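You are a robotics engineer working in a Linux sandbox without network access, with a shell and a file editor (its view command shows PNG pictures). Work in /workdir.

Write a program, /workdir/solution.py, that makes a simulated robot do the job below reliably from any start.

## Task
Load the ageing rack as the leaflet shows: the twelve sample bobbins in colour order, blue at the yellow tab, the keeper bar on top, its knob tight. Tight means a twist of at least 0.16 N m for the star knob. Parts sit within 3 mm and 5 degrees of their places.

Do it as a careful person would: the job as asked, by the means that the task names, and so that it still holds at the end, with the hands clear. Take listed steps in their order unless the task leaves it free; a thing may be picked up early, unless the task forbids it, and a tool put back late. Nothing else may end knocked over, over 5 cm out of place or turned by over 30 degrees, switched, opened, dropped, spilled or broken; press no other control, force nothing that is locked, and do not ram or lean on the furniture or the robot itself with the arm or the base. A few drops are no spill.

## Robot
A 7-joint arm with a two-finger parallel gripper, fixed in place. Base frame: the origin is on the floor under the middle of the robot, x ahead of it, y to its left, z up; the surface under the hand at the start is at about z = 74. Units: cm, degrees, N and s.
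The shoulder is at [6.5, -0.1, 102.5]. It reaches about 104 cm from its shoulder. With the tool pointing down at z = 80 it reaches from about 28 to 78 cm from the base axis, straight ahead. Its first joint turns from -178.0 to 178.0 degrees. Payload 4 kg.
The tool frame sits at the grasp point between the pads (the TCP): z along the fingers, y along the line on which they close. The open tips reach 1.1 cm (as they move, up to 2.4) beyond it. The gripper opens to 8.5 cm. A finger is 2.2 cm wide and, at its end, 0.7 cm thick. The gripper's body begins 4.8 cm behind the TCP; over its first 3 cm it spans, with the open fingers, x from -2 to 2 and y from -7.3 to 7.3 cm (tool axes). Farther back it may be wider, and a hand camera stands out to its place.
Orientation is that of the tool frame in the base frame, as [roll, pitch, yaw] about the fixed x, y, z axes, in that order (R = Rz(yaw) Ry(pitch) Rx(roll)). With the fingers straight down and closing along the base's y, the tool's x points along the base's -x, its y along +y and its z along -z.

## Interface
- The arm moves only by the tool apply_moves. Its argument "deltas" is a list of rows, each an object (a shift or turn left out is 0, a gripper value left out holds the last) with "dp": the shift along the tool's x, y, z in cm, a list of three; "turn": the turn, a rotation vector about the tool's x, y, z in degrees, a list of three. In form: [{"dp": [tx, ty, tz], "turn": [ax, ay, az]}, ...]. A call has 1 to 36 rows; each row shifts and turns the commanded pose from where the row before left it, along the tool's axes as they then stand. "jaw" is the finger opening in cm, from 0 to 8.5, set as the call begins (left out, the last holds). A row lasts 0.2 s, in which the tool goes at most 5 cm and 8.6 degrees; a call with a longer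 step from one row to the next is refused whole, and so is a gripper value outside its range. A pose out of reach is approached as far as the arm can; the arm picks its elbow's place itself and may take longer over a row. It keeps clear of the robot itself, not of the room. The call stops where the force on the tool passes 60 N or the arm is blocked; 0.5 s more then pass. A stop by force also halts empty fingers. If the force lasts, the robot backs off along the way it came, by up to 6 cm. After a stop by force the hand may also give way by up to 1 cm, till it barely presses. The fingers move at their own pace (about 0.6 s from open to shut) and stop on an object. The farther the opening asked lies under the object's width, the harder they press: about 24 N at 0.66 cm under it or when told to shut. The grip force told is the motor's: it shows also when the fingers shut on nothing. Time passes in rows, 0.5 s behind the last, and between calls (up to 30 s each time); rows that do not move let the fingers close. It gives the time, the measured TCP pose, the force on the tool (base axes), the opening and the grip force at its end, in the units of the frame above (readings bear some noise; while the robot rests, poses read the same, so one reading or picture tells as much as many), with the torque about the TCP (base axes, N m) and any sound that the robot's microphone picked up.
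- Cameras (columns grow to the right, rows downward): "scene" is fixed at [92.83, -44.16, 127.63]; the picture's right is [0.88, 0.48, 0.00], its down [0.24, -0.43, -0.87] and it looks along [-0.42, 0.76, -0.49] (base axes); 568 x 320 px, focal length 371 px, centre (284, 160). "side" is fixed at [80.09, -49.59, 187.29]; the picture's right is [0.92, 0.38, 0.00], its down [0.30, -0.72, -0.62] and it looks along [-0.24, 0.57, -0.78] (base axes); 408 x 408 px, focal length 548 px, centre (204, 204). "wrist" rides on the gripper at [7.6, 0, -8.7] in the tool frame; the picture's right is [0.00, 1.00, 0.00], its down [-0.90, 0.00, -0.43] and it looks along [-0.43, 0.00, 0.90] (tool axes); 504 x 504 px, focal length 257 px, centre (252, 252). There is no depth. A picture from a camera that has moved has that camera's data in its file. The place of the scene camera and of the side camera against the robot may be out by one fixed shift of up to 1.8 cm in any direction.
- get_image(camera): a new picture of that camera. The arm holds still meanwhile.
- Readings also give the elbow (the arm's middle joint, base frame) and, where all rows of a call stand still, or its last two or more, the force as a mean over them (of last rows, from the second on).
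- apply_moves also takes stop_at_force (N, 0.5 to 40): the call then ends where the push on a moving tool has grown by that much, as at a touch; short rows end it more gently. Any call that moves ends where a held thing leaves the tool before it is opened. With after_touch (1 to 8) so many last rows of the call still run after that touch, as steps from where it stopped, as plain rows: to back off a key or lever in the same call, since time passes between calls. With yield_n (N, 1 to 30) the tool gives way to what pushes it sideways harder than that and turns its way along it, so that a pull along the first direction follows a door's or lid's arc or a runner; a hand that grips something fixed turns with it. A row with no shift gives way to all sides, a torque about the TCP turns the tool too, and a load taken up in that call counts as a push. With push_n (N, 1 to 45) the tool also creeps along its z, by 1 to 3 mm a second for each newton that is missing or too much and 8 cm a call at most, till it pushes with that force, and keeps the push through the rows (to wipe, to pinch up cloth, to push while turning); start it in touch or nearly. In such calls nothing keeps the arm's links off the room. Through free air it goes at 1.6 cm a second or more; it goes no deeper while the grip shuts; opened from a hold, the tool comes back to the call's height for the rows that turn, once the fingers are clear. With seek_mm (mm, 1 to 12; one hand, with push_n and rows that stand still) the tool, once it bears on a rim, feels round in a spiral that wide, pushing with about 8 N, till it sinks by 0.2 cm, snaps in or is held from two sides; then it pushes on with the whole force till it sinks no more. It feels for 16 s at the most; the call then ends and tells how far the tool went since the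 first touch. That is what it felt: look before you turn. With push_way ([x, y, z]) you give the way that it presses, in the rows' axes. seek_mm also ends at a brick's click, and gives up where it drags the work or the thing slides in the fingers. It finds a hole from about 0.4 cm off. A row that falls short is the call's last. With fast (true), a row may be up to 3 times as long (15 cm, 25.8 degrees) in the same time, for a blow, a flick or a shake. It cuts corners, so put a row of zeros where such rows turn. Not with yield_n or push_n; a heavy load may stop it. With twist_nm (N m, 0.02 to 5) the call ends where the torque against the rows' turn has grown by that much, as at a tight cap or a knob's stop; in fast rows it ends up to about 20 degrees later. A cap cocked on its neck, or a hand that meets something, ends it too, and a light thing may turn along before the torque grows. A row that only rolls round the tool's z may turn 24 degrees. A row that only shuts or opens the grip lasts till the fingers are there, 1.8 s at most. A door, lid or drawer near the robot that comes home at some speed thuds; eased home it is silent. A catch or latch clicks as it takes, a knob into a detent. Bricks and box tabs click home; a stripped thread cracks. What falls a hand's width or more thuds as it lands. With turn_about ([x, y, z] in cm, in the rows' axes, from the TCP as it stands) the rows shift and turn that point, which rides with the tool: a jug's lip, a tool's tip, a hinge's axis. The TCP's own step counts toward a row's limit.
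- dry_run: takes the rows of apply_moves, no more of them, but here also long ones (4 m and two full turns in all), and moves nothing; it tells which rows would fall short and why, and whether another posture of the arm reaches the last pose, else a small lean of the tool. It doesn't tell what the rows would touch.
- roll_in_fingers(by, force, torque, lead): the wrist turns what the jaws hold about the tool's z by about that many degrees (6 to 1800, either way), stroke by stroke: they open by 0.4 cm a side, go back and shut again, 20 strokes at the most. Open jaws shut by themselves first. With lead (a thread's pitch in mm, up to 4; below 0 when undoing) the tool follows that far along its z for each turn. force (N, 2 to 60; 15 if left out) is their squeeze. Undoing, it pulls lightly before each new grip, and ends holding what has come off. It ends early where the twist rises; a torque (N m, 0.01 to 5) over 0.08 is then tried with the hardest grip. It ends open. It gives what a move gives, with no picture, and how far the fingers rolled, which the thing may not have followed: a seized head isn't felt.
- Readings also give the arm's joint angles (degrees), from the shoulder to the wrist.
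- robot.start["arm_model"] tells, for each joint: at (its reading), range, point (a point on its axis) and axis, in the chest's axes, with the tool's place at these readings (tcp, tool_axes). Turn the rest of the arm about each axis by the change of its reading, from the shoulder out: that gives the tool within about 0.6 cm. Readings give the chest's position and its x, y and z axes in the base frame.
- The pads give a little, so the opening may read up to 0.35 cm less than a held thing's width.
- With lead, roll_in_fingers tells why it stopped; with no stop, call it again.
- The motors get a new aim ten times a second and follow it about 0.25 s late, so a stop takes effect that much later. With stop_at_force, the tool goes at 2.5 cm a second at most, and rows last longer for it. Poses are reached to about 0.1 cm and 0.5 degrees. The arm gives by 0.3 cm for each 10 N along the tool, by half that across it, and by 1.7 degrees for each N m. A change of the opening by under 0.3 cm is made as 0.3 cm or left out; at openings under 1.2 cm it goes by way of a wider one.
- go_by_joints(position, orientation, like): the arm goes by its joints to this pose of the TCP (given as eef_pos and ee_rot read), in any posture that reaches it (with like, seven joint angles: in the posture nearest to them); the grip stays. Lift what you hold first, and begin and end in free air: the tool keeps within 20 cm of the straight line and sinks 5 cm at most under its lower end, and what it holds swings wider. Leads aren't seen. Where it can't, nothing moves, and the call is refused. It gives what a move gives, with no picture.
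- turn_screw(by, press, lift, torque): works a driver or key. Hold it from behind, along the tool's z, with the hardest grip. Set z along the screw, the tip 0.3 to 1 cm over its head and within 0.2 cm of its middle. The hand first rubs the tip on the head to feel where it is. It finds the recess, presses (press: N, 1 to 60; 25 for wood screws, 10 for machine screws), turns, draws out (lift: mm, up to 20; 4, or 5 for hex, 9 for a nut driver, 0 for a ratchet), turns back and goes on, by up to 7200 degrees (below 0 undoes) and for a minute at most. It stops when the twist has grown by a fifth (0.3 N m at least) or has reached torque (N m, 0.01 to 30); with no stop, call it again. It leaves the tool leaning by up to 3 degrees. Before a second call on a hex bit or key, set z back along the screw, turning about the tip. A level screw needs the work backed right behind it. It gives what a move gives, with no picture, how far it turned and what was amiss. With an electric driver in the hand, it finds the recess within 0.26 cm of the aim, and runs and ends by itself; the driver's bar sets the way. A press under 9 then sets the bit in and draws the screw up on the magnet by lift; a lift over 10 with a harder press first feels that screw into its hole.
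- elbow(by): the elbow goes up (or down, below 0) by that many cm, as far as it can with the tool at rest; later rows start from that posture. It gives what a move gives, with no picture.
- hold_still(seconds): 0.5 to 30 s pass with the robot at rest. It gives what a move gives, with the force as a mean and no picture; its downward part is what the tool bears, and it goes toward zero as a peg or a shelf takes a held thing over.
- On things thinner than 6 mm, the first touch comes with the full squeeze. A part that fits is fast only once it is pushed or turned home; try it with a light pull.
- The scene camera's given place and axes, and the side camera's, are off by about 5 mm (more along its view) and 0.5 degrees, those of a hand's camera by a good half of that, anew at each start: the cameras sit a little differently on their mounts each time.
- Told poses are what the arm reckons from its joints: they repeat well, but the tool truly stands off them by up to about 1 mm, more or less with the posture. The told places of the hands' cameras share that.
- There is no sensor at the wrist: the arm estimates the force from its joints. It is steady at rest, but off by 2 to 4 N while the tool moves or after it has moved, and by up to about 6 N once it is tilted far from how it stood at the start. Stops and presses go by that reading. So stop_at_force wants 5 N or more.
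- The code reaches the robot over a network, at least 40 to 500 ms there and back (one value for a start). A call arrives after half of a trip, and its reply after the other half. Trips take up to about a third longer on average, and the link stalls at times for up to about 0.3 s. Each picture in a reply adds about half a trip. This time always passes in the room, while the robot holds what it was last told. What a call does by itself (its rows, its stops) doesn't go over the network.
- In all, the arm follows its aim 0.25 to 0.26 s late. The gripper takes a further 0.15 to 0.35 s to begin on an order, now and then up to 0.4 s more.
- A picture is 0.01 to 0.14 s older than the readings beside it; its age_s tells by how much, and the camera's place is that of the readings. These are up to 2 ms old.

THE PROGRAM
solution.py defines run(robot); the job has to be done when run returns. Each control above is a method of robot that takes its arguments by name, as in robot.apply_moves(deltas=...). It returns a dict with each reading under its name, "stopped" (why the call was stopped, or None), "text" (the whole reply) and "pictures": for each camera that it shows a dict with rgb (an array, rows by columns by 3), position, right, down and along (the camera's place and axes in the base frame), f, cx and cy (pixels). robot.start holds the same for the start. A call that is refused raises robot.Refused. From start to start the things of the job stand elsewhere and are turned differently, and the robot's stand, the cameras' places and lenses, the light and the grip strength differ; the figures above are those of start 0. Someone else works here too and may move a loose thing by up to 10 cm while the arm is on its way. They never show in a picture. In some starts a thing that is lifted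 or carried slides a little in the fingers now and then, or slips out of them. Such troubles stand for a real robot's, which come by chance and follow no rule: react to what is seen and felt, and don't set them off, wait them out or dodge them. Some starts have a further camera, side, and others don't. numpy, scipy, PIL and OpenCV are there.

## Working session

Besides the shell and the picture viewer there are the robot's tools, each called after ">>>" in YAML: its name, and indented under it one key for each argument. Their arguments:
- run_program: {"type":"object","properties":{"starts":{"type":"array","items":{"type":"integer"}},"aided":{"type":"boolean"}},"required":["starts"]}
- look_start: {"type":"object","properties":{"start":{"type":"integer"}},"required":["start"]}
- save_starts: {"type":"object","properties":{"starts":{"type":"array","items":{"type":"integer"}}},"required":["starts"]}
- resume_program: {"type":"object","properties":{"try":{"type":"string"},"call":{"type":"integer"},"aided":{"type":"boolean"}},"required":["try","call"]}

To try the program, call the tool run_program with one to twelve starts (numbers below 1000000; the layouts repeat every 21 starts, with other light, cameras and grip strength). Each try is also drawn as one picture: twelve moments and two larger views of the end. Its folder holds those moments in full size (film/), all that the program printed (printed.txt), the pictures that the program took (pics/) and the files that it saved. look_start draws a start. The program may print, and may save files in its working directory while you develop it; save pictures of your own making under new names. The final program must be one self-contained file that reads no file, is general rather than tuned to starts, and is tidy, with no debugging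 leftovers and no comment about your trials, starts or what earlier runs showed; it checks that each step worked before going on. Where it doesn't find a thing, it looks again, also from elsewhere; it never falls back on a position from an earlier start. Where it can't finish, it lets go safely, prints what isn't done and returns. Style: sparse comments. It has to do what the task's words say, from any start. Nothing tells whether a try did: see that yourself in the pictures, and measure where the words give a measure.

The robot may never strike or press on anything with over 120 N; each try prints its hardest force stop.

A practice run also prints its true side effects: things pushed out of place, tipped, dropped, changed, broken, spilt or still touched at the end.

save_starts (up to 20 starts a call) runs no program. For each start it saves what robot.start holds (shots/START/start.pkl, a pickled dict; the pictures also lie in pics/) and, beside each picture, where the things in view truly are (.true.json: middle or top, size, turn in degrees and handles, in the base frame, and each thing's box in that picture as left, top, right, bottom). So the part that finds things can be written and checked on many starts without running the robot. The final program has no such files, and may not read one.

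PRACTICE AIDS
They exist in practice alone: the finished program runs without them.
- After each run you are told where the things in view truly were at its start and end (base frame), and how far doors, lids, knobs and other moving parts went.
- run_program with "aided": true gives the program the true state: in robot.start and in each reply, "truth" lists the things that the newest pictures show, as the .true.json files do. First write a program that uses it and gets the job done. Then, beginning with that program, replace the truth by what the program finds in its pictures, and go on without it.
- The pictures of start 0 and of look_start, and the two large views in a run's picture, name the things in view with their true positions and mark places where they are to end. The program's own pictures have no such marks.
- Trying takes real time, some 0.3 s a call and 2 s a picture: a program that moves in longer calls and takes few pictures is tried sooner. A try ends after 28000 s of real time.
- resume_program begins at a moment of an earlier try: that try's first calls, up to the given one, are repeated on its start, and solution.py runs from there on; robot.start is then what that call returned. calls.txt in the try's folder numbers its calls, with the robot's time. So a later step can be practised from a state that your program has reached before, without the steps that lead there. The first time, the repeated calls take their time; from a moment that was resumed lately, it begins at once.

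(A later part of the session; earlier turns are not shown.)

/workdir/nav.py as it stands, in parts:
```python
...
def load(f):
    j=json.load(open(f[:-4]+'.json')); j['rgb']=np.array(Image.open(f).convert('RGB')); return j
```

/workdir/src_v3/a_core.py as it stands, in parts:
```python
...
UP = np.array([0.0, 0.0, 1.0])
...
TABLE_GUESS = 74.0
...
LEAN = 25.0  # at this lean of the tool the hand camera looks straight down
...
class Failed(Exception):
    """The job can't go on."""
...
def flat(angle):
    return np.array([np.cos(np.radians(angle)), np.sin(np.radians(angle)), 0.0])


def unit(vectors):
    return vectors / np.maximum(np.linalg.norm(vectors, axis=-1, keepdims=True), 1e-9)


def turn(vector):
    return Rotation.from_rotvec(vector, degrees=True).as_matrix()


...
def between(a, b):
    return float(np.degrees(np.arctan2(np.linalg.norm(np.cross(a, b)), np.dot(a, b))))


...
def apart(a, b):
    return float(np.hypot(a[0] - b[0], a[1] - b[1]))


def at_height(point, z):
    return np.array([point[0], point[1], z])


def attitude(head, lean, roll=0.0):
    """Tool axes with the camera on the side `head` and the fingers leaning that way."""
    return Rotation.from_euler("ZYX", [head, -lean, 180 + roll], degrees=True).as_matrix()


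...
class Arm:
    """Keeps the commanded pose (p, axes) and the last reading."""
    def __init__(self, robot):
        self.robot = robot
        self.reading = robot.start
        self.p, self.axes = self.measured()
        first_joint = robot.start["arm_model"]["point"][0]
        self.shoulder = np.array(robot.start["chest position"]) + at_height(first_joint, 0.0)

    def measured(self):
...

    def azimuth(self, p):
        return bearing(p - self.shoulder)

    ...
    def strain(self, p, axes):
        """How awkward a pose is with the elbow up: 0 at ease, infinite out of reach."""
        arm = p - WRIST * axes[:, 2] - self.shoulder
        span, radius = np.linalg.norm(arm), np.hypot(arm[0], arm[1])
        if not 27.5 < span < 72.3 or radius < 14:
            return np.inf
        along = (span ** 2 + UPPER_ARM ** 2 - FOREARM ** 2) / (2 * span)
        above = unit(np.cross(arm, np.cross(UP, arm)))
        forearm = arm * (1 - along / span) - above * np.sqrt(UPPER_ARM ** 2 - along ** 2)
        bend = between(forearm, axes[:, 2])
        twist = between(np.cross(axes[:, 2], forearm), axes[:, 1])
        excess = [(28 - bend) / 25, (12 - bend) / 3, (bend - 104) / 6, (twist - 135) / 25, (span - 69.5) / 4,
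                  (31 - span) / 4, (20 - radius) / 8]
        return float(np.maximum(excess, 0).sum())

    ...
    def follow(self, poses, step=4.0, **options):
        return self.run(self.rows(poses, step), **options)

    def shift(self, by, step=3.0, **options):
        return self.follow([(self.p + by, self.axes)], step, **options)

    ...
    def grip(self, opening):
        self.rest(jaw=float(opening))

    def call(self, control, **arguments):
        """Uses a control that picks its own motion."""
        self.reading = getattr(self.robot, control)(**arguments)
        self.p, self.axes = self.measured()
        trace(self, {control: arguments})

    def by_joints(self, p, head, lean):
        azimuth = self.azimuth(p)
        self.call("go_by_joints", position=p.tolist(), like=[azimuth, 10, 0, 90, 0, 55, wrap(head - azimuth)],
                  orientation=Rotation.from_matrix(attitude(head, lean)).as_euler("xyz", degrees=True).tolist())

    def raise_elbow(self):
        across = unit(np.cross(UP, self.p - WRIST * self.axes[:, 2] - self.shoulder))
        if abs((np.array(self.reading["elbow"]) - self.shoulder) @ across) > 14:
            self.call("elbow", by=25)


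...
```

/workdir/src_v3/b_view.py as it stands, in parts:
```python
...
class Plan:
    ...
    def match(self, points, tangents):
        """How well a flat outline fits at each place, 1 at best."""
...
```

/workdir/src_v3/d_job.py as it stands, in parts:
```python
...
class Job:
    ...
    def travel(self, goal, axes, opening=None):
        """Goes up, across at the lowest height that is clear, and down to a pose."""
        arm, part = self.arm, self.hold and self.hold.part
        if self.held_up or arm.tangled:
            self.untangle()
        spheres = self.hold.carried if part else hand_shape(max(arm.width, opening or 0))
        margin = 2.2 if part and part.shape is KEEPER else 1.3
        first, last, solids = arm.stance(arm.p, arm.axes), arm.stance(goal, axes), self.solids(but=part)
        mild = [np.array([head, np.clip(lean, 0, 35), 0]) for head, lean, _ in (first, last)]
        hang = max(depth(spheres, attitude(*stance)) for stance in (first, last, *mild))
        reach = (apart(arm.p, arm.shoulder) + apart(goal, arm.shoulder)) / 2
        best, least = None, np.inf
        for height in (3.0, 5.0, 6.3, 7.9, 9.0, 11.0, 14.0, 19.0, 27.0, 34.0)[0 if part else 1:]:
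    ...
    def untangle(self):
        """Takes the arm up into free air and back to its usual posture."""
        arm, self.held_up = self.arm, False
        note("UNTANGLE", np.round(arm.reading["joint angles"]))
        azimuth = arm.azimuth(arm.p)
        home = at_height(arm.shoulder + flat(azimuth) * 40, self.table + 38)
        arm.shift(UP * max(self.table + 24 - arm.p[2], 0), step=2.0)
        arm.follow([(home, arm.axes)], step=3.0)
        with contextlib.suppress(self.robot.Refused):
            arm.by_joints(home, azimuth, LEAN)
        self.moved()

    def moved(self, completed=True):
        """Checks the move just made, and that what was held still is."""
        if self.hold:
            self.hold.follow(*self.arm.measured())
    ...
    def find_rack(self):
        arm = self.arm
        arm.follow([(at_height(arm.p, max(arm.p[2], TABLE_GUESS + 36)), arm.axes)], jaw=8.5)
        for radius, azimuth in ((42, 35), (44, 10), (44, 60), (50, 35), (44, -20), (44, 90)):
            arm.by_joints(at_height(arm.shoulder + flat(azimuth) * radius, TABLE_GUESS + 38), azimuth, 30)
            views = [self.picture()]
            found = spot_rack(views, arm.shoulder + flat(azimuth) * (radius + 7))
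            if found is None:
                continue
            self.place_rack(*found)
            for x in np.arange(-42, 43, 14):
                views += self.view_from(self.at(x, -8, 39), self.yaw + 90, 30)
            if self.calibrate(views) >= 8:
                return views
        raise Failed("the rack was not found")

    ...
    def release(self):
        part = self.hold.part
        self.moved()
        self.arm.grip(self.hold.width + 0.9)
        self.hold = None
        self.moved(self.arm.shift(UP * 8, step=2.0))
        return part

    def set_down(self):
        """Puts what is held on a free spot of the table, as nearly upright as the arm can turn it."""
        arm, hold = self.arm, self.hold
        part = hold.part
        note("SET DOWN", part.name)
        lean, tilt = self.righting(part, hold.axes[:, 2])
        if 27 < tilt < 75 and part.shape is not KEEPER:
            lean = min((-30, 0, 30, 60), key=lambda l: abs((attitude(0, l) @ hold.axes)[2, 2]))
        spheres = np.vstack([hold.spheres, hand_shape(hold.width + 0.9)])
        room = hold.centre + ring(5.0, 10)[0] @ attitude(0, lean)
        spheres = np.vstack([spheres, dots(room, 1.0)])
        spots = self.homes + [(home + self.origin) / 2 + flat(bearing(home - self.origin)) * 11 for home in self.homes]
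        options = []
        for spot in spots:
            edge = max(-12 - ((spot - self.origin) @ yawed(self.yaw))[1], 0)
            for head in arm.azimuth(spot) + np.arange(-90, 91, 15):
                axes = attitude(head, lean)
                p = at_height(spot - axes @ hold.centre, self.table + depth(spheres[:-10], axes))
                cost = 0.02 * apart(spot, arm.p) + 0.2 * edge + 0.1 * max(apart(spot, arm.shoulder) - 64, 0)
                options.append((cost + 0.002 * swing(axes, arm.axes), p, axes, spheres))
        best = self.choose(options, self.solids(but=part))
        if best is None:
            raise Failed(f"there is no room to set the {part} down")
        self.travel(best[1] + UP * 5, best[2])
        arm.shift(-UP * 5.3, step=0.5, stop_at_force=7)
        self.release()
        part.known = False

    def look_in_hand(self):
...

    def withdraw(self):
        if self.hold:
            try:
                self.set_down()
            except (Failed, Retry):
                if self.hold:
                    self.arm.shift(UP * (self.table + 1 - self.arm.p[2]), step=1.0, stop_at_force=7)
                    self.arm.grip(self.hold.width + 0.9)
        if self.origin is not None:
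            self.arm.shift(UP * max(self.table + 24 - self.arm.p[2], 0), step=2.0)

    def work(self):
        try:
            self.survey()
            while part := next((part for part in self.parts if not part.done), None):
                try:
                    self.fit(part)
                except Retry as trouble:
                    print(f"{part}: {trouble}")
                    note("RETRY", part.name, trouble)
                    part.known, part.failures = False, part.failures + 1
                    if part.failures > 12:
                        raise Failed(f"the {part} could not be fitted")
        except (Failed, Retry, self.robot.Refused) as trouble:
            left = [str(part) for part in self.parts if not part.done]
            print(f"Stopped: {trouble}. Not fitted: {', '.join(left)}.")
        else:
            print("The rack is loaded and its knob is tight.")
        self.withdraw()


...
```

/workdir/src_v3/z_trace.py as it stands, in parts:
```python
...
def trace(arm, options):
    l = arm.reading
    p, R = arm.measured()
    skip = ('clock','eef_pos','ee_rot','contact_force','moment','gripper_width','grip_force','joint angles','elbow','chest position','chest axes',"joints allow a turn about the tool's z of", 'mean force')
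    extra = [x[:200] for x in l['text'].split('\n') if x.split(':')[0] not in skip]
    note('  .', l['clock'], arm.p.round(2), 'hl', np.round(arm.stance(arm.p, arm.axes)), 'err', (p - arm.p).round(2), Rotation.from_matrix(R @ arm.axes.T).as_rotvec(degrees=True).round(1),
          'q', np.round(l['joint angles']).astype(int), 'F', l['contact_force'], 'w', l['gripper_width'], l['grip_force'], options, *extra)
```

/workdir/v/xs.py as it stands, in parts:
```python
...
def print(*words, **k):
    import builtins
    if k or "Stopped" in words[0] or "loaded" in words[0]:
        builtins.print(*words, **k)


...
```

```bash
cd /workdir && python - <<'E'
import re
a=open('src/a_core.py').read()
a=a.replace('''        first_joint = robot.start["arm_model"]["point"][0]
        self.shoulder = np.array(robot.start["chest position"]) + at_height(first_joint, 0.0)
''','''        self.model, self.chest = robot.start["arm_model"], np.array(robot.start["chest position"])
        self.shoulder = self.chest + at_height(self.model["point"][0], 0.0)
''')
a=a.replace('''    def azimuth(self, p):
''','''    def pose_at(self, joints):
        model = self.model
        p, axes = np.array(model["tcp"], float), np.transpose(model["tool_axes"])
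        for angle, point, axis in list(zip(joints - model["at"], model["point"], model["axis"]))[::-1]:
            rotation = turn(np.multiply(axis, angle))
            p, axes = point + rotation @ (p - point), rotation @ axes
        return self.chest + p, axes

    def azimuth(self, p):
''')
a=a.replace('''        twist = between(np.cross(axes[:, 2], forearm), axes[:, 1])
        excess = [(28 - bend) / 25, (12 - bend) / 3, (bend - 104) / 6, (twist - 135) / 25, (span - 69.5) / 4,
                  (31 - span) / 4, (20 - radius) / 8]
''','''        hinge = np.cross(axes[:, 2], forearm)
        roll, twist = between(hinge, np.cross(arm, UP)), between(hinge, axes[:, 1])
        excess = [(28 - bend) / 25, (12 - bend) / 3, (bend - 104) / 6, (roll - 105) / 25, (twist - 135) / 25,
                  (span - 69.5) / 4, (31 - span) / 4, (20 - radius) / 8]
''')
old=a[a.index('    def by_joints(self, p, head, lean):'):a.index('    def raise_elbow')]
new='''    def by_joints(self, p, axes, like):
        self.call("go_by_joints", position=p.tolist(), like=[float(angle) for angle in like],
                  orientation=Rotation.from_matrix(axes).as_euler("xyz", degrees=True).tolist())

    def unwind(self, floor):
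        """Returns to the usual posture in short steps of the joints, with the tool kept above a height."""
        start, home = np.array(self.reading["joint angles"]), np.array([self.azimuth(self.p), 5, 0, 100, 0, 50, 0])
        shares = np.linspace(0, 1, 2 + int(abs(home - start).max() / 30))[1:, None]
        for lift in (0, 15, 30, 45, 60):
            path = start + shares * (home - start) - np.sin(np.pi * shares) * lift * np.eye(7)[1]
            if min(self.pose_at(joints)[0][2] for joints in path) > floor:
                break
        for joints in path:
            with contextlib.suppress(self.robot.Refused):
                self.by_joints(*self.pose_at(joints), joints)

'''
a=a.replace(old,new)
open('src/a_core.py','w').write(a)

d=open('src/d_job.py').read()
d=d.replace('''        if self.held_up or arm.tangled:
''','''        if self.held_up or (arm.tangled and not part):
''')
d=d.replace('''        azimuth = arm.azimuth(arm.p)
        home = at_height(arm.shoulder + flat(azimuth) * 40, self.table + 38)
        arm.shift(UP * max(self.table + 24 - arm.p[2], 0), step=2.0)
        arm.follow([(home, arm.axes)], step=3.0)
        with contextlib.suppress(self.robot.Refused):
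            arm.by_joints(home, azimuth, LEAN)
        self.moved()
''','''        arm.shift(UP * max(self.table + 20 - arm.p[2], 0), step=2.0)
        arm.follow([(at_height(arm.shoulder + flat(arm.azimuth(arm.p)) * 44, self.table + 30), arm.axes)], step=3.0)
        arm.unwind(self.table + 24)
        self.moved()
''')
d=d.replace('''            arm.by_joints(at_height(arm.shoulder + flat(azimuth) * radius, TABLE_GUESS + 38), azimuth, 30)
''','''            arm.by_joints(at_height(arm.shoulder + flat(azimuth) * radius, TABLE_GUESS + 38), attitude(azimuth, 30),
                          [azimuth, 10, 0, 90, 0, 55, 0])
''')
d=d.replace('''                cost = 0.02 * apart(spot, arm.p) + 0.2 * edge + 0.1 * max(apart(spot, arm.shoulder) - 64, 0)
''','''                cost = 0.02 * apart(spot, arm.p) + 0.2 * edge + 0.1 * max(apart(spot, arm.shoulder) - 64, 0)
                cost += 1.5 * sum(apart(p, other) < 5 for other, _ in part.tried)
''')
d=d.replace('''        self.travel(best[1] + UP * 5, best[2])
        arm.shift(-UP * 5.3, step=0.5, stop_at_force=7)
        self.release()
        part.known = False
''','''        part.tried.append(best[1:3])
        self.travel(best[1] + UP * 5, best[2])
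        arm.shift(-UP * 5.3, step=0.5, stop_at_force=7)
        part.known, part.tried = False, []
        self.release()
''')
old=d[d.index('    def withdraw(self):'):d.index('    def work(self):')]
new='''    def withdraw(self):
        """Puts down what is still held and takes the hand clear."""
        for _ in range(4):
            if self.hold:
                with contextlib.suppress(Failed, Retry):
                    self.set_down()
        if self.origin is not None:
            self.arm.shift(UP * max(self.table + 24 - self.arm.p[2], 0), step=2.0)

'''
d=d.replace(old,new)
d=d.replace('''        part = self.hold.part
        self.moved()
        self.arm.grip(self.hold.width + 0.9)
        self.hold = None
        self.moved(self.arm.shift(UP * 8, step=2.0))
        return part
''','''        self.moved()
        self.arm.grip(self.hold.width + 0.9)
        self.hold = None
        self.moved(self.arm.shift(UP * 8, step=2.0))
''')
open('src/d_job.py','w').write(d)
E
grep -n "release()" src/*.py; sh mk.sh; python - <<'E'
import pickle,glob,numpy as np,types,re
import solution as S
np.set_printoptions(precision=1,suppress=True,linewidth=200)
s=pickle.load(open(sorted(glob.glob('shots/*/start.pkl'))[0],'rb'))
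arm=S.Arm(types.SimpleNamespace(start=s))
print(arm.pose_at(np.array([30,5,0,100,0,50,0.])))
for q0 in ([-43,80,-154,94,-112,-118,175],[24,-16,-5,123,-174,-29,109],[-54,69,-139,99,-118,-100,166],[120,60,130,90,100,60,-170]):
    start=np.array(q0,float); p=arm.pose_at(start)[0]; home=np.array([arm.azimuth(p),5,0,100,0,50,0])
    sh=np.linspace(0,1,2+int(abs(home-start).max()/30))[1:,None]
    print(q0,p)
    for lift in (0,15,30):
        path=start+sh*(home-start)-np.sin(np.pi*sh)*lift*np.eye(7)[1]
        print(lift,[arm.pose_at(q)[0].round().tolist() for q in path])
# roll term against logged postures
import os
rolls=[]
for f in glob.glob('runs/025*/trace.txt'):
    for l in open(f):
        m=re.match(r'  \. \S+ \[(.*?)\] hl \[(.*?)\].* q \[(.*?)\]',l)
        if not m: continue
        p,hl,q=[np.array(x.split(),float) for x in m.groups()]
        axes=S.attitude(*hl); a=p-S.WRIST*axes[:,2]-arm.shoulder; span=np.linalg.norm(a)
        along=(span**2+S.UPPER_ARM**2-S.FOREARM**2)/(2*span); above=S.unit(np.cross(a,np.cross(S.UP,a)))
        if span>73: continue
        fo=a*(1-along/span)-above*np.sqrt(S.UPPER_ARM**2-along**2)
        rolls.append((S.between(np.cross(axes[:,2],fo),np.cross(a,S.UP)),abs(q[4])))
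r=np.array(rolls); print(len(r),np.percentile(r,[50,90,99,100],axis=0))
E
```

```text
src/d_job.py:566:        self.release()
src/d_job.py:656:        self.release()
src/d_job.py:667:        self.release()
1624 solution.py
(array([ 46.7,  23.7, 108.2]), array([[ 0.8,  0.5,  0.4],
       [ 0.5, -0.9,  0.2],
       [ 0.4,  0. , -0.9]]))
[-43, 80, -154, 94, -112, -118, 175] [ 46.4  -0.  111.7]
0 [[60.0, 13.0, 113.0], [69.0, 22.0, 116.0], [71.0, 31.0, 118.0], [68.0, 32.0, 114.0], [63.0, 21.0, 108.0], [53.0, 0.0, 108.0]]
15 [[58.0, 14.0, 118.0], [65.0, 24.0, 126.0], [66.0, 33.0, 130.0], [64.0, 33.0, 125.0], [62.0, 21.0, 115.0], [53.0, 0.0, 108.0]]
30 [[56.0, 15.0, 122.0], [60.0, 27.0, 134.0], [58.0, 36.0, 141.0], [58.0, 35.0, 136.0], [60.0, 22.0, 122.0], [53.0, 0.0, 108.0]]
[24, -16, -5, 123, -174, -29, 109] [ 41.6  18.1 111.5]
0 [[50.0, 19.0, 119.0], [53.0, 24.0, 126.0], [52.0, 31.0, 127.0], [49.0, 35.0, 122.0], [47.0, 31.0, 114.0], [48.0, 21.0, 108.0]]
15 [[47.0, 18.0, 125.0], [47.0, 21.0, 137.0], [45.0, 28.0, 140.0], [44.0, 32.0, 134.0], [45.0, 31.0, 121.0], [48.0, 21.0, 108.0]]
30 [[44.0, 16.0, 131.0], [39.0, 18.0, 147.0], [34.0, 23.0, 151.0], [37.0, 28.0, 144.0], [43.0, 29.0, 127.0], [48.0, 21.0, 108.0]]
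[-54, 69, -139, 99, -118, -100, 166] [ 46.1   2.  111.9]
0 [[60.0, 10.0, 112.0], [69.0, 18.0, 114.0], [71.0, 26.0, 115.0], [68.0, 28.0, 112.0], [62.0, 20.0, 108.0], [53.0, 2.0, 108.0]]
15 [[59.0, 11.0, 116.0], [66.0, 20.0, 123.0], [67.0, 28.0, 127.0], [64.0, 29.0, 124.0], [61.0, 20.0, 115.0], [53.0, 2.0, 108.0]]
30 [[58.0, 13.0, 119.0], [62.0, 23.0, 131.0], [60.0, 31.0, 137.0], [58.0, 31.0, 134.0], [59.0, 20.0, 122.0], [53.0, 2.0, 108.0]]
[120, 60, 130, 90, 100, 60, -170] [ 16.3  24.1 168.6]
0 [[40.0, 18.0, 156.0], [54.0, 15.0, 137.0], [57.0, 18.0, 119.0], [51.0, 26.0, 107.0], [40.0, 36.0, 104.0], [24.0, 43.0, 108.0]]
15 [[43.0, 12.0, 156.0], [56.0, 7.0, 137.0], [57.0, 13.0, 122.0], [51.0, 24.0, 113.0], [39.0, 35.0, 109.0], [24.0, 43.0, 108.0]]
30 [[45.0, 5.0, 156.0], [57.0, -0.0, 136.0], [58.0, 8.0, 124.0], [51.0, 21.0, 119.0], [39.0, 34.0, 115.0], [24.0, 43.0, 108.0]]
1387 [[28.6 10. ]
 [41.8 26. ]
 [55.2 52. ]
 [61.6 60. ]]
```

```bash
cd /workdir && sed -i 's/with contextlib.suppress(Failed, Retry):/with contextlib.suppress(Failed, Retry, self.robot.Refused):/' src/d_job.py && grep -n "747.5" runs/026_start7/trace.txt | cut -c1-30; grep " 747.5 s" runs/026_start7/calls.txt; python mkr.py runs/026_start7 5 'DROPS = {}' && cat >> solution.py <<'E'


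class Short(ResumeJob):
    def fit(self, part):
        if part.name == "red":
            raise Failed("enough")
        super().fit(part)


def run(robot):
    Short(robot).work()
E
```

```text
671:  . 747.5 [59.71 26.6  86.
438 747.5 s apply_moves
1698 solution.py
```

>>> resume_program:
  try: "026_start7"
  call: 438
  aided: true

```text
start 7: the program ran to its end; ended at 890 s after 74 calls; force stops 0; side effects: none; picture: runs/029_start7/film.png
truly, at the start (base frame, cm): blue sample bobbin middle [66.2, 14.5, 75.8], turned 168.0 degrees; orange sample bobbin middle [39.1, 62.4, 75.8], turned -152.0 degrees; green sample bobbin middle [79.1, 8.5, 75.8], turned 118.0 degrees; brown sample bobbin middle [25.7, 61.6, 75.8], turned 113.0 degrees; grey sample bobbin middle [65.0, -2.6, 75.8], turned 165.0 degrees; white sample bobbin middle [26.3, 46.7, 75.8], turned -39.0 degrees; red sample bobbin middle [32.5, 67.0, 75.8], turned 175.0 degrees; black sample bobbin middle [69.8, 6.5, 75.8], turned 149.0 degrees; yellow sample bobbin middle [76.9, 17.6, 75.8], turned -86.0 degrees; purple sample bobbin middle [35.5, 54.0, 75.8], turned 36.0 degrees; pink sample bobbin middle [59.5, 9.7, 75.8], turned -16.0 degrees; teal sample bobbin middle [9.5, 50.1, 75.8], turned 159.0 degrees; keeper bar middle [36.2, 24.7, 75.6], turned -46.0 degrees; star knob middle [55.8, 2.1, 75.0], turned -167.0 degrees
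truly, at the end (base frame, cm): blue sample bobbin middle [41.5, 45.7, 77.0], turned 109.0 degrees; orange sample bobbin middle [45.5, 41.8, 77.0], turned -149.0 degrees; green sample bobbin middle [49.5, 37.9, 77.0], turned 116.0 degrees; brown sample bobbin middle [53.5, 33.9, 77.0], turned 88.0 degrees; grey sample bobbin middle [57.5, 30.0, 77.0], turned 156.0 degrees; white sample bobbin middle [61.5, 26.1, 77.0], turned -117.0 degrees; red sample bobbin middle [32.5, 67.0, 75.8], turned 175.0 degrees; black sample bobbin middle [69.8, 6.5, 75.8], turned 149.0 degrees; yellow sample bobbin middle [76.9, 17.6, 75.8], turned -86.0 degrees; purple sample bobbin middle [36.0, 53.9, 75.8], turned 32.0 degrees; pink sample bobbin middle [59.5, 9.7, 75.8], turned -16.0 degrees; teal sample bobbin middle [9.5, 50.1, 75.8], turned 159.0 degrees; keeper bar middle [36.2, 24.7, 75.6], turned -46.0 degrees; star knob middle [55.8, 2.1, 75.0], turned -167.0 degrees; ageing rack middle [48.3, 34.0, 77.2], turned -45.0 degrees; colour card middle [84.8, 33.9, 85.5], turned -45.0 degrees
Stopped: enough. Not fitted: red bobbin, black bobbin, yellow bobbin, purple bobbin, pink bobbin, teal bobbin, keeper bar, knob.
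```

```bash
cd /workdir && grep -v "^travel\|  bobbin" runs/029_start7/trace.txt | sed -n '22,90p' | cut -c1-200; python mkr.py runs/026_start7 6 'DROPS = {}' && cat >> solution.py <<'E'


class Short(ResumeJob):
    def fit(self, part):
        if part.name == "black":
            raise Failed("enough")
        super().fit(part)


def run(robot):
    Short(robot).work()
E
```

```text
  -> [11.99  2.4   4.1 ] 53.3
  truth [11.9  2.3  4.4] 57
grasp white ((7.44, -0.05), array([-29.,  -0.,  39.])) (np.float64(1.24), (5.4, False)) {}
  . 817.8 [56.18 21.08 87.02] hl [-29.  -0.  39.] err [ 0.02  0.06 -0.1 ] [-0.1  0.2  0.2] q [ 12  34   9 113 -80  37  34] F [0.4, 0.4, -0.3] w 5.41 0.0 {'jaw': 5.4}
  . 818.9 [57.57 23.5  83.63] hl [-30.   0.  40.] err [-0.07  0.16 -0.12] [-0.2 -0.  -0. ] q [ 13  40   6 111 -88  34  40] F [-0.4, -0.9, -2.4] w 5.41 0.0 {}
  . 821.2 [58.89 25.62 80.57] hl [-29.  -0.  40.] err [-0.01  0.12 -0.1 ] [ 0.1 -0.   0.3] q [ 14  45   5 108 -93  32  44] F [0.1, 0.1, -1.8] w 5.41 0.1 {'stop_at_force': 8}
  . 823.0 [58.89 25.62 80.57] hl [-29.  -0.  40.] err [-0.    0.17 -0.06] [ 0.1 -0.1  0.3] q [ 14  45   5 108 -93  32  44] F [0.8, 2.3, -1.4] w 4.4 19.4 {'jaw': 0.0}
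RETRY white it has to be set down first
SET DOWN white
  . 825.4 [58.89 25.62 87.94] hl [-29.  -0.  40.] err [ 0.01  0.04 -0.05] [0.1 0.2 0.2] q [ 16  36   8 106 -76  35  24] F [-1.3, -0.5, -3.2] w 4.4 19.8 {}
  . 830.4 [64.61 -1.69 82.01] hl [-63.  40.  -0.] err [ 0.07  0.11 -0.18] [-0.1  0.   0.2] q [ 51  66  63  92 -27  36 -58] F [2.1, -1.6, -0.5] w 4.4 19.9 {}
  . 832.9 [64.61 -1.69 76.71] hl [-63.  40.  -0.] err [0.04 0.07 1.98] [-0.2 -0.1  0. ] q [ 51  68  61  93 -28  33 -60] F [2.8, -1.9, -1.6] w 4.28 17.6 {'stop_at_force': 7} stopped in row 9: the force
  . 834.2 [64.65 -1.62 78.69] hl [-62.  40.  -0.] err [0.01 0.   0.01] [0.4 0.  0. ] q [ 50  68  61  93 -28  33 -59] F [3.4, -1.8, -2.1] w 5.29 0.0 {'jaw': 5.300000000000001}
  . 835.8 [64.65 -1.62 86.69] hl [-62.  40.  -0.] err [0.01 0.08 0.03] [0.5 0.  0.1] q [ 52  61  66  91 -24  40 -58] F [2.0, -0.5, -0.2] w 5.29 0.1 {}
  . 839.9 [28.78 34.12 89.57] hl [45. 17. -0.] err [-0.02 -0.04  0.27] [0.1 0.1 0.2] q [ 78  16  24 124  -8  25  -4] F [2.5, -0.1, -3.0] w 8.48 0.0 {'jaw': 8.5}
  . 842.0 [39.42 30.66 89.57] hl [45. 17. -0.] err [ 0.01 -0.06  0.21] [0.1 0.1 0.2] q [ 54  20  17 116 -16  28  20] F [1.4, -2.2, -2.0] w 8.48 0.0 {'jaw': 8.5}
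  . 844.0 [43.03 20.08 89.57] hl [45. 17. -0.] err [ 0.02 -0.06  0.15] [0.1 0.1 0.1] q [ 35  17  14 121 -24  28  43] F [0.6, 0.2, -1.1] w 8.48 0.1 {'jaw': 8.5}
  . 846.2 [54.73 17.71 89.01] hl [45. 25. -0.] err [-0.02 -0.03  0.15] [0.2 0.3 0. ] q [ 14  27   4 110 -36  27  64] F [-0.1, -1.7, -1.7] w 8.48 0.0 {'jaw': 8.5}
INSPECT [-0.01 -0.01  0.02] -0.04 20
  . 852.4 [50.15 -6.32 91.01] hl [45. 25. -0.] err [-0.08  0.04  0.01] [0.2 0.3 0. ] q [-21  23   4 112 -38  43  98] F [1.3, 1.0, -1.6] w 8.48 0.1 {'jaw': 8.5}
  . 854.9 [ 61.55 -17.55  91.01] hl [45. 25. -0.] err [ 0.   -0.02 -0.  ] [0.2 0.3 0. ] q [-25  39   8  81 -35  59  96] F [0.0, -0.1, -2.2] w 8.48 0.0 {'jaw': 8.5}
  . 857.5 [69.26 -8.3  91.01] hl [45. 25. -0.] err [ 0.01  0.07 -0.03] [0.2 0.3 0. ] q [-14  43   8  73 -34  58  82] F [0.6, -0.4, -2.7] w 8.48 0.0 {'jaw': 8.5}
  . 859.8 [59.28  1.53 91.01] hl [45. 25. -0.] err [-0.05  0.03  0.02] [0.2 0.3 0. ] q [ -6  29   6 100 -37  42  82] F [0.3, -1.9, -1.9] w 8.48 0.1 {'jaw': 8.5}
  truth [ 36.1 -14.1   0.7] 0
grasp white ((0.67, 1.55), array([-45.,  25.,  -0.])) (np.float64(1.1), (6.6000000000000005, True)) {(25, np.float64(1.1)): 1.1, (25, np.float64(1.6)): 0.5, (15, np.float64(1.1)): 0.7, (15, np.float64
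  . 864.5 [64.92 -2.02 85.31] hl [-45.  25.   0.] err [-0.09  0.12  0.02] [ 0.5 -0.   0.3] q [ 41  51  58  94 -39  38 -19] F [0.8, -0.2, -0.6] w 6.6 0.1 {'jaw': 6.6000000000000005}
  . 868.0 [64.91 -1.97 85.32] hl [-45.  25.   0.] err [0. 0. 0.] [0. 0. 0.] q [ 11  40   6  93  28  35 -74] F [1.7, -0.6, -0.3] w 6.6 0.1 {'elbow': {'by': 25}} out of reach, approached as far as the a
  . 869.4 [64.96 -2.02 80.81] hl [-45.  25.   0.] err [-0.04 -0.01  0.05] [-0.1  0.2 -0.3] q [ 13  45   8  94  29  30 -77] F [2.2, -0.7, 0.5] w 6.6 0.2 {}
  . 872.1 [65.   -2.02 76.76] hl [-45.  25.   0.] err [-0.02 -0.01 -0.03] [-0.1  0.4  0. ] q [ 15  49  11  95  30  24 -80] F [1.1, -1.4, -0.4] w 6.6 0.1 {'stop_at_force': 8}
  . 874.0 [65.   -2.02 76.76] hl [-45.  25.   0.] err [-0.03 -0.02 -0.02] [-0.   0.5 -0.1] q [ 15  49  11  95  30  24 -80] F [1.1, -1.4, -0.6] w 4.4 20.1 {'jaw': 0.0}
seat ((1.15, 0.27), array([-25.,  25.,  -0.]))
  . 875.9 [65.   -2.02 85.06] hl [-45.  25.   0.] err [-0.02 -0.03 -0.01] [-0.   0.5 -0.1] q [ 12  40   6  93  28  35 -74] F [1.9, -0.4, -2.9] w 4.4 19.7 {}
  . 879.0 [61.61 26.1  84.14] hl [-25.  25.  -0.] err [ 0.06  0.05 -0.11] [-0.2  0.1 -0.3] q [ 37  45   3  84  30  42 -82] F [3.1, -2.2, -1.2] w 4.4 20.0 {}
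in hand white [ 0.07 -0.06  0.01] 0.88 free [ 0.03 -0.06 -0.03] 0.9 0.88 1.24 1.26
  . 881.0 [61.46 26.04 82.04] hl [-25.  25.   0.] err [ 0.02  0.05 -0.12] [-0.1 -0.1 -0.3] q [ 38  47   4  86  31  39 -83] F [2.2, -0.9, -1.2] w 4.4 19.5 {}
  . 884.3 [61.46 26.04 77.8 ] hl [-25.  25.   0.] err [0.08 0.01 0.16] [-0.  -0.1 -0.3] q [ 38  51   4  87  33  35 -87] F [1.4, -1.9, 0.7] w 4.4 19.6 {'stop_at_force': 7} stopped in row 11: the force 
slide on white 0.03
  . 885.8 [61.54 26.05 77.96] hl [-25.  25.   0.] err [ 0.    0.   -0.01] [0. 0. 0.] q [ 38  51   4  87  33  35 -87] F [1.1, -1.5, 0.4] w 5.32 0.1 {'jaw': 5.300000000000001}
  . 887.3 [61.54 26.05 85.96] hl [-25.  25.   0.] err [-0.03  0.02 -0.06] [ 0.   0.1 -0. ] q [ 36  43   1  84  30  44 -81] F [2.0, -2.1, -1.3] w 5.32 0.1 {}
seated? white [-0.03 -0.    0.01] 0.99
  . 889.5 [61.54 26.05 97.91] hl [-25.  25.   0.] err [-0.03  0.02  0.05] [ 0.   0.1 -0. ] q [ 35  35  -1  75  26  60 -72] F [0.8, -0.2, -3.8] w 5.32 0.1 {}
1698 solution.py
```

>>> resume_program:
  try: "026_start7"
  call: 495
  aided: true

```text
start 7: the program ran to its end; ended at 992 s after 81 calls; force stops 0; side effects: ar white on the floor; picture: runs/030_start7/film.png
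truly, at the start (base frame, cm): blue sample bobbin middle [66.2, 14.5, 75.8], turned 168.0 degrees; orange sample bobbin middle [39.1, 62.4, 75.8], turned -152.0 degrees; green sample bobbin middle [79.1, 8.5, 75.8], turned 118.0 degrees; brown sample bobbin middle [25.7, 61.6, 75.8], turned 113.0 degrees; grey sample bobbin middle [65.0, -2.6, 75.8], turned 165.0 degrees; white sample bobbin middle [26.3, 46.7, 75.8], turned -39.0 degrees; red sample bobbin middle [32.5, 67.0, 75.8], turned 175.0 degrees; black sample bobbin middle [69.8, 6.5, 75.8], turned 149.0 degrees; yellow sample bobbin middle [76.9, 17.6, 75.8], turned -86.0 degrees; purple sample bobbin middle [35.5, 54.0, 75.8], turned 36.0 degrees; pink sample bobbin middle [59.5, 9.7, 75.8], turned -16.0 degrees; teal sample bobbin middle [9.5, 50.1, 75.8], turned 159.0 degrees; keeper bar middle [36.2, 24.7, 75.6], turned -46.0 degrees; star knob middle [55.8, 2.1, 75.0], turned -167.0 degrees
truly, at the end (base frame, cm): 
Stopped: enough. Not fitted: black bobbin, yellow bobbin, purple bobbin, pink bobbin, teal bobbin, keeper bar, knob.
```

```bash
cd /workdir && head -16 runs/030_start7/trace.txt | cut -c1-170; grep -c . runs/030_start7/trace.txt; grep "RETRY\|seated?\|UNTANGLE" runs/030_start7/trace.txt
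```

```text
  . 856.2 [ 46.12   0.6  109.91] hl [65. 33.  0.] err [-0.04  0.06  0.  ] [-0.  -0.1  0. ] q [ -44   82 -152   97 -113 -115  175] F [0.9, -0.9, -2.1] w 8.52 0.0 {'jaw': 8
UNTANGLE [ -44.   82. -152.   97. -113. -115.  175.]
  . 857.1 [ 46.12   0.6  109.91] hl [65. 33.  0.] err [ 0.    0.03 -0.02] [-0.  -0.1  0. ] q [ -44   82 -152   97 -113 -115  176] F [0.9, -1.1, -2.0] w 8.52 0.0 {}
  . 858.2 [ 50.01   0.66 103.91] hl [65. 33.  0.] err [-2.13  0.11  2.96] [-0.  -0.1 -0.5] q [ -41   87 -153   99 -108 -117  175] F [-0.3, -0.8, -2.1] w 8.52 0.1 {} out o
  . 860.7 [ 60.05  13.73 108.96] hl [38. 41. -1.] err [0. 0. 0.] [0. 0. 0.] q [ -36   71 -124   99  -93  -85  147] F [-0.3, -0.9, -2.8] w 8.52 0.1 {'go_by_joints': {'posi
  . 863.1 [ 68.19  24.12 111.97] hl [26. 59. -1.] err [0. 0. 0.] [0. 0. 0.] q [-28  56 -98  99 -74 -57 115] F [1.1, 0.9, -1.8] w 8.52 0.0 {'go_by_joints': {'position': [6
  . 865.7 [ 69.67  32.45 113.65] hl [27. 71.  5.] err [0. 0. 0.] [0. 0. 0.] q [-19  43 -72  99 -53 -30  83] F [1.8, -1.2, -2.9] w 8.52 0.1 {'go_by_joints': {'position': [
  . 868.0 [ 66.68  33.63 110.39] hl [35. 64.  6.] err [0. 0. 0.] [0. 0. 0.] q [-13  32 -50 100 -33  -6  55] F [0.6, 0.8, -1.5] w 8.52 0.0 {'go_by_joints': {'position': [6
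  . 870.2 [ 62.38  22.16 106.44] hl [28. 44.  6.] err [0. 0. 0.] [0. 0. 0.] q [ -6  18 -25 100 -18  22  29] F [1.6, -0.4, -2.1] w 8.52 0.1 {'go_by_joints': {'position': [
  . 872.6 [ 53.09   1.01 108.27] hl [ 1. 25.  0.] err [0. 0. 0.] [0. 0. 0.] q [ -4   5  -5 100   1  50  -1] F [1.4, 0.3, -1.5] w 8.52 0.0 {'go_by_joints': {'position': [5
travel (1.37, 24.16, 5.0, None)
  . 877.4 [ 11.98  55.75 102.78] hl [45. 30. -0.] err [-0.07 -0.08 -0.17] [ 0.  -0.1 -0.2] q [ 68  29 -44  89  53  64 -83] F [1.3, 0.1, -2.4] w 8.52 0.3 {'jaw': 8.5}
travel (1.37, 24.09, 5.0, None)
  . 879.8 [ 21.87  45.85 102.78] hl [45. 30. -0.] err [-0.03 -0.09 -0.14] [ 0.  -0.1 -0.2] q [ 44  15 -47 106  44  48 -69] F [1.0, -0.1, -3.1] w 8.52 0.0 {'jaw': 8.5}
travel (1.37, 23.37, 5.0, None)
  . 882.2 [ 31.77  35.94 102.78] hl [45. 30. -0.] err [ 0.01 -0.07 -0.14] [ 0.  -0.1 -0.1] q [  9   5 -54 116  23  34 -32] F [0.5, -0.4, -2.9] w 8.52 0.1 {'jaw': 8.5}
101
UNTANGLE [ -44.   82. -152.   97. -113. -115.  175.]
seated? red [-0.02 -0.03 -0.2 ] 0.87
```

```bash
cd /workdir && cat src/b_view.py
```

```text
# ---------------------------------------------------------------- pictures

def hand_mask(opening):
    """The pixels of the hand camera that the gripper covers."""
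    tip, half = tip_reach(opening), opening / 2
    links = [([(half, tip), (half + 0.8, tip), (half, tip - 3.8), (half + 0.8, tip - 3.8)], 1.1),
             ([(half + 0.7, tip - 0.9), (half + 1.4, tip - 2.0), (half + 0.1, tip - 4.4), (half + 3.2, tip - 4.8),
               (half + 3.2, tip - 5.6)], 1.3),
             ([(half + 0.1, tip - 4.1), (half + 1.4, tip - 4.1), (0.5, -7.6), (2.4, -8.0)], 2.0),
             ([(half + 2.0, tip - 4.8), (half + 3.3, tip - 4.8), (5.4, -8.6), (7.4, -8.4)], 1.1),
             ([(0.0, -6.5), (3.2, -6.6), (0.0, -8.6), (4.0, -8.6)], 2.1)]
    axes = np.array([[0, 1, 0], [-0.903, 0, -0.43], [-0.43, 0, 0.903]])
    mask = np.zeros((504, 504), np.uint8)
    for corners, depth in links:
        for side in (-1, 1):
            q = (np.array([(x, side * y, z) for y, z in corners for x in (-depth, depth)]) - CAMERA) @ axes.T
            cv2.fillConvexPoly(mask, cv2.convexHull(np.int32(252 + 256.7 * q[:, :2] / q[:, 2:])), 1)
    mask[408:] = 1
    return mask


class View:
    """A picture of the hand camera."""

    def __init__(self, picture, opening, mount):
        self.rgb = np.asarray(picture["rgb"], np.float32) / 255
        self.lab = cv2.cvtColor(self.rgb, cv2.COLOR_RGB2Lab)
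        self.told = (np.array(picture["position"], float),
                     np.array([picture[k] for k in ("right", "down", "along")], float).T)
        self.f, self.middle = picture["f"], np.array([picture["cx"], picture["cy"]]) - 0.5
        hand = cv2.resize(hand_mask(opening), self.rgb.shape[1::-1], interpolation=cv2.INTER_NEAREST)
        dark = (self.lab[..., 0] < 22).astype(np.uint8)
        hand |= cv2.dilate(hand, disc(14)) & dark if opening > 4.8 or opening < 3 else 0
        self.free = 1 - cv2.dilate(hand, disc(4)).astype(np.float32)
        self.free[:2], self.free[:, :2], self.free[:, -2:] = 0, 0, 0
        self.mount(mount)

    def mount(self, error):
        """Applies the error of the camera's mounting: a shift and a turn in its own axes."""
        position, axes = self.told
        self.position, self.axes = position + axes @ error[:3], axes @ turn(error[3:])

    def project(self, points):
        q = (points - self.position) @ self.axes
        return self.middle + self.f * q[..., :2] / np.maximum(q[..., 2:], 0.01)

    def scale(self, point):
        return self.f / max(float((point - self.position) @ self.axes[:, 2]), 1.0)

    def sees(self, points):
        return sample(self.free, self.project(points)) > 0.99

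    def colours(self, points):
        return sample(self.lab, self.project(points))


def disc(radius):
    return cv2.getStructuringElement(cv2.MORPH_ELLIPSE, (2 * radius + 1, 2 * radius + 1))


def sample(image, pixels, method=cv2.INTER_LINEAR):
    shape = pixels.shape[:-1]
    grid = np.clip(pixels.reshape(-1, 2), -9, 9999).astype(np.float32)
    count = len(grid)
    grid = np.concatenate([grid, np.zeros((-count % 512 or 512, 2), np.float32)]).reshape(-1, 512, 2)
    values = cv2.remap(image, grid, None, method)
    return values.reshape(-1, *image.shape[2:])[:count].reshape(shape + image.shape[2:])


def patch(centre, axes, half_x, half_y, cell):
    """Points of a grid in the plane of the first two axes."""
    x, y = np.meshgrid(np.arange(-round(half_x / cell), round(half_x / cell) + 1) * cell,
                       np.arange(-round(half_y / cell), round(half_y / cell) + 1) * cell)
    return centre + x[..., None] * axes[:, 0] + y[..., None] * axes[:, 1]


def edge_field(lab, blur, floor):
    """Per pixel the doubled angle of the colour gradient as (cos, sin), fading out below `floor`."""
    smooth = cv2.GaussianBlur(lab, (0, 0), blur)
    gx, gy = (cv2.Sobel(smooth, cv2.CV_32F, *d) / 8 for d in ((1, 0), (0, 1)))
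    xx, yy, xy = (gx * gx).sum(2), (gy * gy).sum(2), (gx * gy).sum(2)
    return np.dstack([xx - yy, 2 * xy]) / (xx + yy + floor ** 2)[..., None]


class Plan:
    """The edges that several views agree on in a plane, level unless axes are given."""

    def __init__(self, views, centre, half, cell=0.16, axes=np.eye(3)):
        self.cell, self.points = cell, patch(centre, axes, *np.broadcast_to(half, 2), cell)
        total, squares, seen = 0.0, 0.0, 0.0
        for view in views:
            pixels = view.project(self.points)
            free = cv2.erode(sample(view.free, pixels), disc(2))
            field = edge_field(sample(view.lab, pixels), 0.8, 2.0) * free[..., None]
            total, squares, seen = total + field, squares + (field ** 2).sum(2), seen + free
        self.field = total / np.maximum(seen, 1)[..., None]
        self.agreement = ((total ** 2).sum(2) - squares) / np.maximum(seen * (seen - 1), 2)

    def match(self, points, tangents):
        """How well a flat outline fits at each place, 1 at best."""
        size = int(np.abs(points[:, :2]).max() / self.cell) + 2
        kernel = np.zeros((2 * size + 1, 2 * size + 1, 2), np.float32)
        column, row = (np.rint(points[:, :2] / self.cell).astype(int) + size).T
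        angle = 2 * np.arctan2(tangents[:, 1], tangents[:, 0])
        np.add.at(kernel, (row, column), -np.c_[np.cos(angle), np.sin(angle)] / len(points))
        return sum(cv2.filter2D(self.field[..., k], -1, kernel[..., k], borderType=cv2.BORDER_CONSTANT)
                   for k in range(2))

    def search(self, outline, yaws, least, spacing):
        """The best fits of an outline as (score, centre, yaw), best first."""
        points, tangents = outline
        scores = np.array([self.match(points @ yawed(yaw).T, tangents @ yawed(yaw).T) for yaw in yaws])
        best = scores.max(0)
        peaks = (best > least) & (best == ndimage.maximum_filter(best, int(2 * spacing / self.cell)))
        found = [(float(best[i, j]), self.points[i, j], float(yaws[scores[:, i, j].argmax()]))
                 for i, j in np.argwhere(peaks)]
        return sorted(found, key=lambda item: -item[0])


# ---------------------------------------------------------------- outlines

def ring(radius, count, z=0.0, x=0.0, lobe=0.0):
    angle = (np.arange(count) + 0.5) * 2 * np.pi / count
    out = np.c_[np.cos(angle), np.sin(angle), np.zeros(count)]
    r, r_dash = radius + lobe * np.cos(5 * angle), -5 * lobe * np.sin(5 * angle)
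    tangents = np.cross(UP, out) * r[:, None] + out * r_dash[:, None]
    return out * r[:, None] + [x, 0, z], tangents / np.linalg.norm(tangents, axis=1)[:, None]


def rectangle(half_x, half_y, pitch, z=0.0):
    corners = np.array([[1, -1, 0], [1, 1, 0], [-1, 1, 0], [-1, -1, 0]]) * [half_x, half_y, 0] + UP * z
    sides = []
    for a, b in zip(corners, np.roll(corners, -1, 0)):
        length = np.linalg.norm(b - a)
        t = np.linspace(0.3, length - 0.3, int(length / pitch))[:, None] / length
        sides.append((a + (b - a) * t, np.tile((b - a) / length, (len(t), 1))))
    return joined(*sides)


def joined(*outlines):
    return tuple(np.concatenate(part) for part in zip(*outlines))


class Shape:
    """A part's edges about its middle. Each is (outline, face, outer): the face is +1 above and -1 below,
    and an outer edge also shows from the side."""

    def __init__(self, radius, half, edges):
        self.radius, self.half = radius, half
        self.points, self.tangents = joined(*[outline for outline, _, _ in edges])
        self.face = np.concatenate([np.full(len(outline[0]), face) for outline, face, _ in edges])
        self.outer = np.concatenate([np.full(len(outline[0]), outer) for outline, _, outer in edges])
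        self.top = self.points[self.face > 0], self.tangents[self.face > 0]

    def visible(self, eye):
        rays = unit(eye - self.points)
        from_side = (rays * np.cross(self.tangents, UP)).sum(1) > 0.12
        return (rays[:, 2] * self.face > np.where(self.outer, 0.05, 0.3)) | (self.outer & from_side)


BOBBIN = Shape(BOBBIN_R, BOBBIN_H / 2, [
    (ring(radius, count, face * (BOBBIN_H / 2 - 0.1)), face, outer)
    for face in (1, -1) for radius, count, outer in ((BOBBIN_R, 56, True), (BORE_R, 28, False))])
KNOB = Shape(KNOB_R, KNOB_H / 2, [
    (ring(KNOB_R, 60, 0.95, lobe=KNOB_LOBE), 1, True), (ring(KNOB_R, 60, -0.4, lobe=KNOB_LOBE), -1, True),
    (ring(HUB_R, 32, -1.0), -1, False)])
KEEPER = Shape(BAR[1], BAR[2] / 2, [
    edge for face in (1, -1) for edge in [(rectangle(BAR[0], BAR[1], 0.6, face * BAR[2] / 2), face, True)]
    + [(ring(BAR_HOLE_R, 20, face * BAR[2] / 2, x), face, False) for x in (-PIN_X, 0, PIN_X)]])
RACK = Shape(PLATE[1], PLATE[2] / 2, [(rectangle(PLATE[0], PLATE[1], 0.5), 1, True)])


def find_edges(view, points, tangents, reach):
    """For each outline point: the nearest strong edge across it, as pixel, normal and strength."""
    pixels = view.project(points)
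    along = view.project(points + 0.02 * tangents) - pixels
    along /= np.maximum(np.linalg.norm(along, axis=1, keepdims=True), 1e-9)
    normals = along[:, ::-1] * [1, -1]
    offsets = np.arange(-reach - 1, reach + 1.01, 0.25)
    line = pixels[:, None] + offsets[:, None] * normals[:, None]
    profile = sum(sample(view.lab, line + along[:, None] * k) for k in (-1, 0, 1)) / 3
    slope_ = np.linalg.norm(ndimage.gaussian_filter1d(profile, 2.4, axis=1, order=1, mode="nearest"), axis=2) * 4
    inner = slope_[:, 1:-1]
    peaks = inner * (inner >= slope_[:, :-2]) * (inner > slope_[:, 2:])
    best = (np.sqrt(peaks) * np.exp(-0.5 * (offsets[1:-1] / reach) ** 2)).argmax(1) + 1
    rows = np.arange(len(points))
    a, b, c = slope_[rows, best - 1], slope_[rows, best], slope_[rows, best + 1]
    shift = offsets[best] + 0.125 * np.clip((a - c) / np.minimum(a - 2 * b + c, -1e-6), -1, 1)
    return pixels + shift[:, None] * normals, normals, peaks[rows, best - 1]


def fit_part(views, part, centre, axes, freedom, reach=0.3):
    """Fits a part's edges to the views. The rows of `freedom` are the motions allowed, each a shift and
    a turn of likely size. Gives centre, axes and the share of the visible outline that lies on edges."""
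    freedom, x, support = np.asarray(freedom, float), np.zeros(len(freedom)), 0.0

    def posed(x):
        motion = x @ freedom
        return centre + motion[:3], turn(motion[3:]) @ axes

    for shrink in (1.0, 0.6, 0.35, 0.0, 0.0):
        c, r = posed(x)
        matches = []
        for view in views:
            shown = part.visible((view.position - c) @ r) & view.sees(c + part.points @ r.T)
            if shown.sum() > 8:
                pixels = max(1.5, shrink * reach * view.scale(c))
                points = part.points[shown]
                matches.append((view, points, *find_edges(view, c + points @ r.T, part.tangents[shown] @ r.T, pixels)))
        if not matches:
            return centre, axes, 0.0
        strength = np.concatenate([m[4] for m in matches])
        weight = strength / np.hypot(strength, 4.0)

        def gaps(x):
            c, r = posed(x)
            return np.concatenate([((view.project(c + points @ r.T) - found) * normals).sum(1)
                                   for view, points, found, normals, _ in matches])

        soft = max(0.4, 0.3 * pixels)
        for _ in range(4):
            gap = gaps(x)
            jacobian = np.array([gaps(x + step) - gap for step in np.eye(len(x)) * 1e-3]).T / 1e-3
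            w = weight ** 2 / (1 + (gap / soft) ** 2)
            x = x - np.linalg.solve(jacobian.T * w @ jacobian + np.eye(len(x)), jacobian.T * w @ gap + x)
        support = float(np.mean(np.minimum(strength / 2.5, 1) * (np.abs(gaps(x)) < 0.9)))
    return (*posed(x), support)


def grooves(view, centre, axes):
    """How plainly the grooves in a bobbin's top show at a pose, 1 at best."""
    contrast = []
    for radius in GROOVES:
        rings = [centre + ring(radius + side, 60, BOBBIN.half * np.sign(axes[2, 2]))[0] @ axes.T
                 for side in (-0.09, 0, 0.09)]
        inner, line, outer = (np.log(view.colours(points)[:, 0] + 3) for points in rings)
        contrast.append(np.clip(5 * (inner + outer - 2 * line), -1, 1) * view.sees(rings[1]))
    return float(np.mean(contrast))


def motions(shifts=(), turns=()):
    return np.array([[*v, 0, 0, 0] for v in shifts] + [[0, 0, 0, *v] for v in turns], float)


LEVEL = motions(np.eye(3)[:2])
LEVEL_TURN = motions(np.eye(3)[:2], [UP * 10])
LOOSE = motions(np.eye(3), np.eye(3) * 15)


# ---------------------------------------------------------------- the rack

# Where the ink of each spindle's number has its centre, on the plate.
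NUMBERS = SPINDLES + [0, -3.16, 0] + np.array([
    [-0.01, -0.05], [-0.01, -0.03], [0.03, 0.02], [0.05, 0.00], [0.00, 0.03], [-0.02, 0.00],
    [0.01, 0.13], [0.00, 0.01], [0.01, 0.03], [0.07, 0.00], [0.00, -0.03], [0.02, 0.00]]) @ np.eye(3)[:2]


def read_numbers(view, origin, axes):
    """The numbers that show clean in a view, as (index, pixel)."""
    found, cell = [], 0.05
    for k, place in enumerate(NUMBERS):
        centre = origin + axes @ place
        half_x = 0.78 if k >= 9 else 0.52
        for _ in range(3):
            points = patch(centre, axes, 1.3, 1.0, cell)
            x, y = np.moveaxis((points - centre) @ axes[:, :2], -1, 0)
            inside = (abs(x) < half_x) & (abs(y) < 0.62)
            grey = view.colours(points)[..., 0]
            paper = cv2.morphologyEx(grey, cv2.MORPH_CLOSE, np.ones((13, 13), np.uint8))
            ink = np.clip((paper - grey) / (paper + 2), 0, 1)
            ink = np.clip(ink - 0.25 * ink[inside].max(), 0, 1)
            mass = (ink * inside).sum()
            if mass < 1.5 or not view.sees(points[inside]).all():
                break
            centre = (points * (ink * inside)[..., None]).sum((0, 1)) / mass
        else:
            border = (abs(x) < half_x + 0.16) & (abs(y) < 0.7) & ~inside
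            height = np.sqrt((ink * inside * y * y).sum() / mass)
            even = paper[inside | border].min() > 0.72 * paper[inside].max()
            if even and (ink * border).sum() < 0.05 * mass and 0.19 < height < 0.36:
                found.append((k, view.project(centre)))
    return found


def spot_rack(views, centre):
    """A first pose (origin, yaw) of the rack from its outline and the yellow tab, or None."""
    plan = Plan(views, at_height(centre, TABLE_GUESS + PLATE[2]), 42, 0.25)
    best = None
    for score, origin, yaw in plan.search(RACK.top, np.arange(0, 180, 1.5), 0.35, 3)[:6]:
        for way in (yaw - 180, yaw):
            tab, plate = (patch(origin + yawed(way) @ [x, 4.5, 0], yawed(way), 0.4, 2, 0.4) for x in (-18.5, -16.6))
            yellow = [np.median(v.colours(tab)[..., 2]) - np.median(v.colours(plate)[..., 2])
                      for v in views if v.sees(tab).all()]
            if yellow and np.median(yellow) > 16 and (best is None or score > best[0]):
                best = (score, origin, way)
    return best and best[1:]


def fit_rack(views, origin, yaw, mount, calibrate):
    """Adjusts the rack's pose, and if asked the camera's mounting, to the numbers. Also gives how many agree."""
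    x = np.r_[mount, origin, yaw]
    for soft in (1.5, 0.5, 0.3):
        for view in views:
            view.mount(x[:6])
        marks = [(view, read_numbers(view, x[6:9], yawed(x[9]))) for view in views]
        marks = [(view, NUMBERS[[k for k, _ in found]], np.array([p for _, p in found]))
                 for view, found in marks if found]
        if not marks:
            return origin, yaw, mount, 0

        def gaps(x):
            for view in views:
                view.mount(x[:6])
            return np.concatenate([view.project(x[6:9] + places @ yawed(x[9]).T) - pixels
                                   for view, places, pixels in marks])

        def residuals(x):
            gap = gaps(x).ravel()
            robust = np.sign(gap) * np.sqrt(np.log1p((gap / soft) ** 2)) * soft / 0.4
            drift = x[:6] / 0.27 if calibrate else (x[:6] - mount) / 0.002
            return np.r_[robust, drift, (x[8] - TABLE_GUESS - PLATE[2]) / 0.15]

        x = least_squares(residuals, x).x
    return x[6:9], x[9], x[:6], int((np.linalg.norm(gaps(x), axis=1) < 0.8).sum())
```

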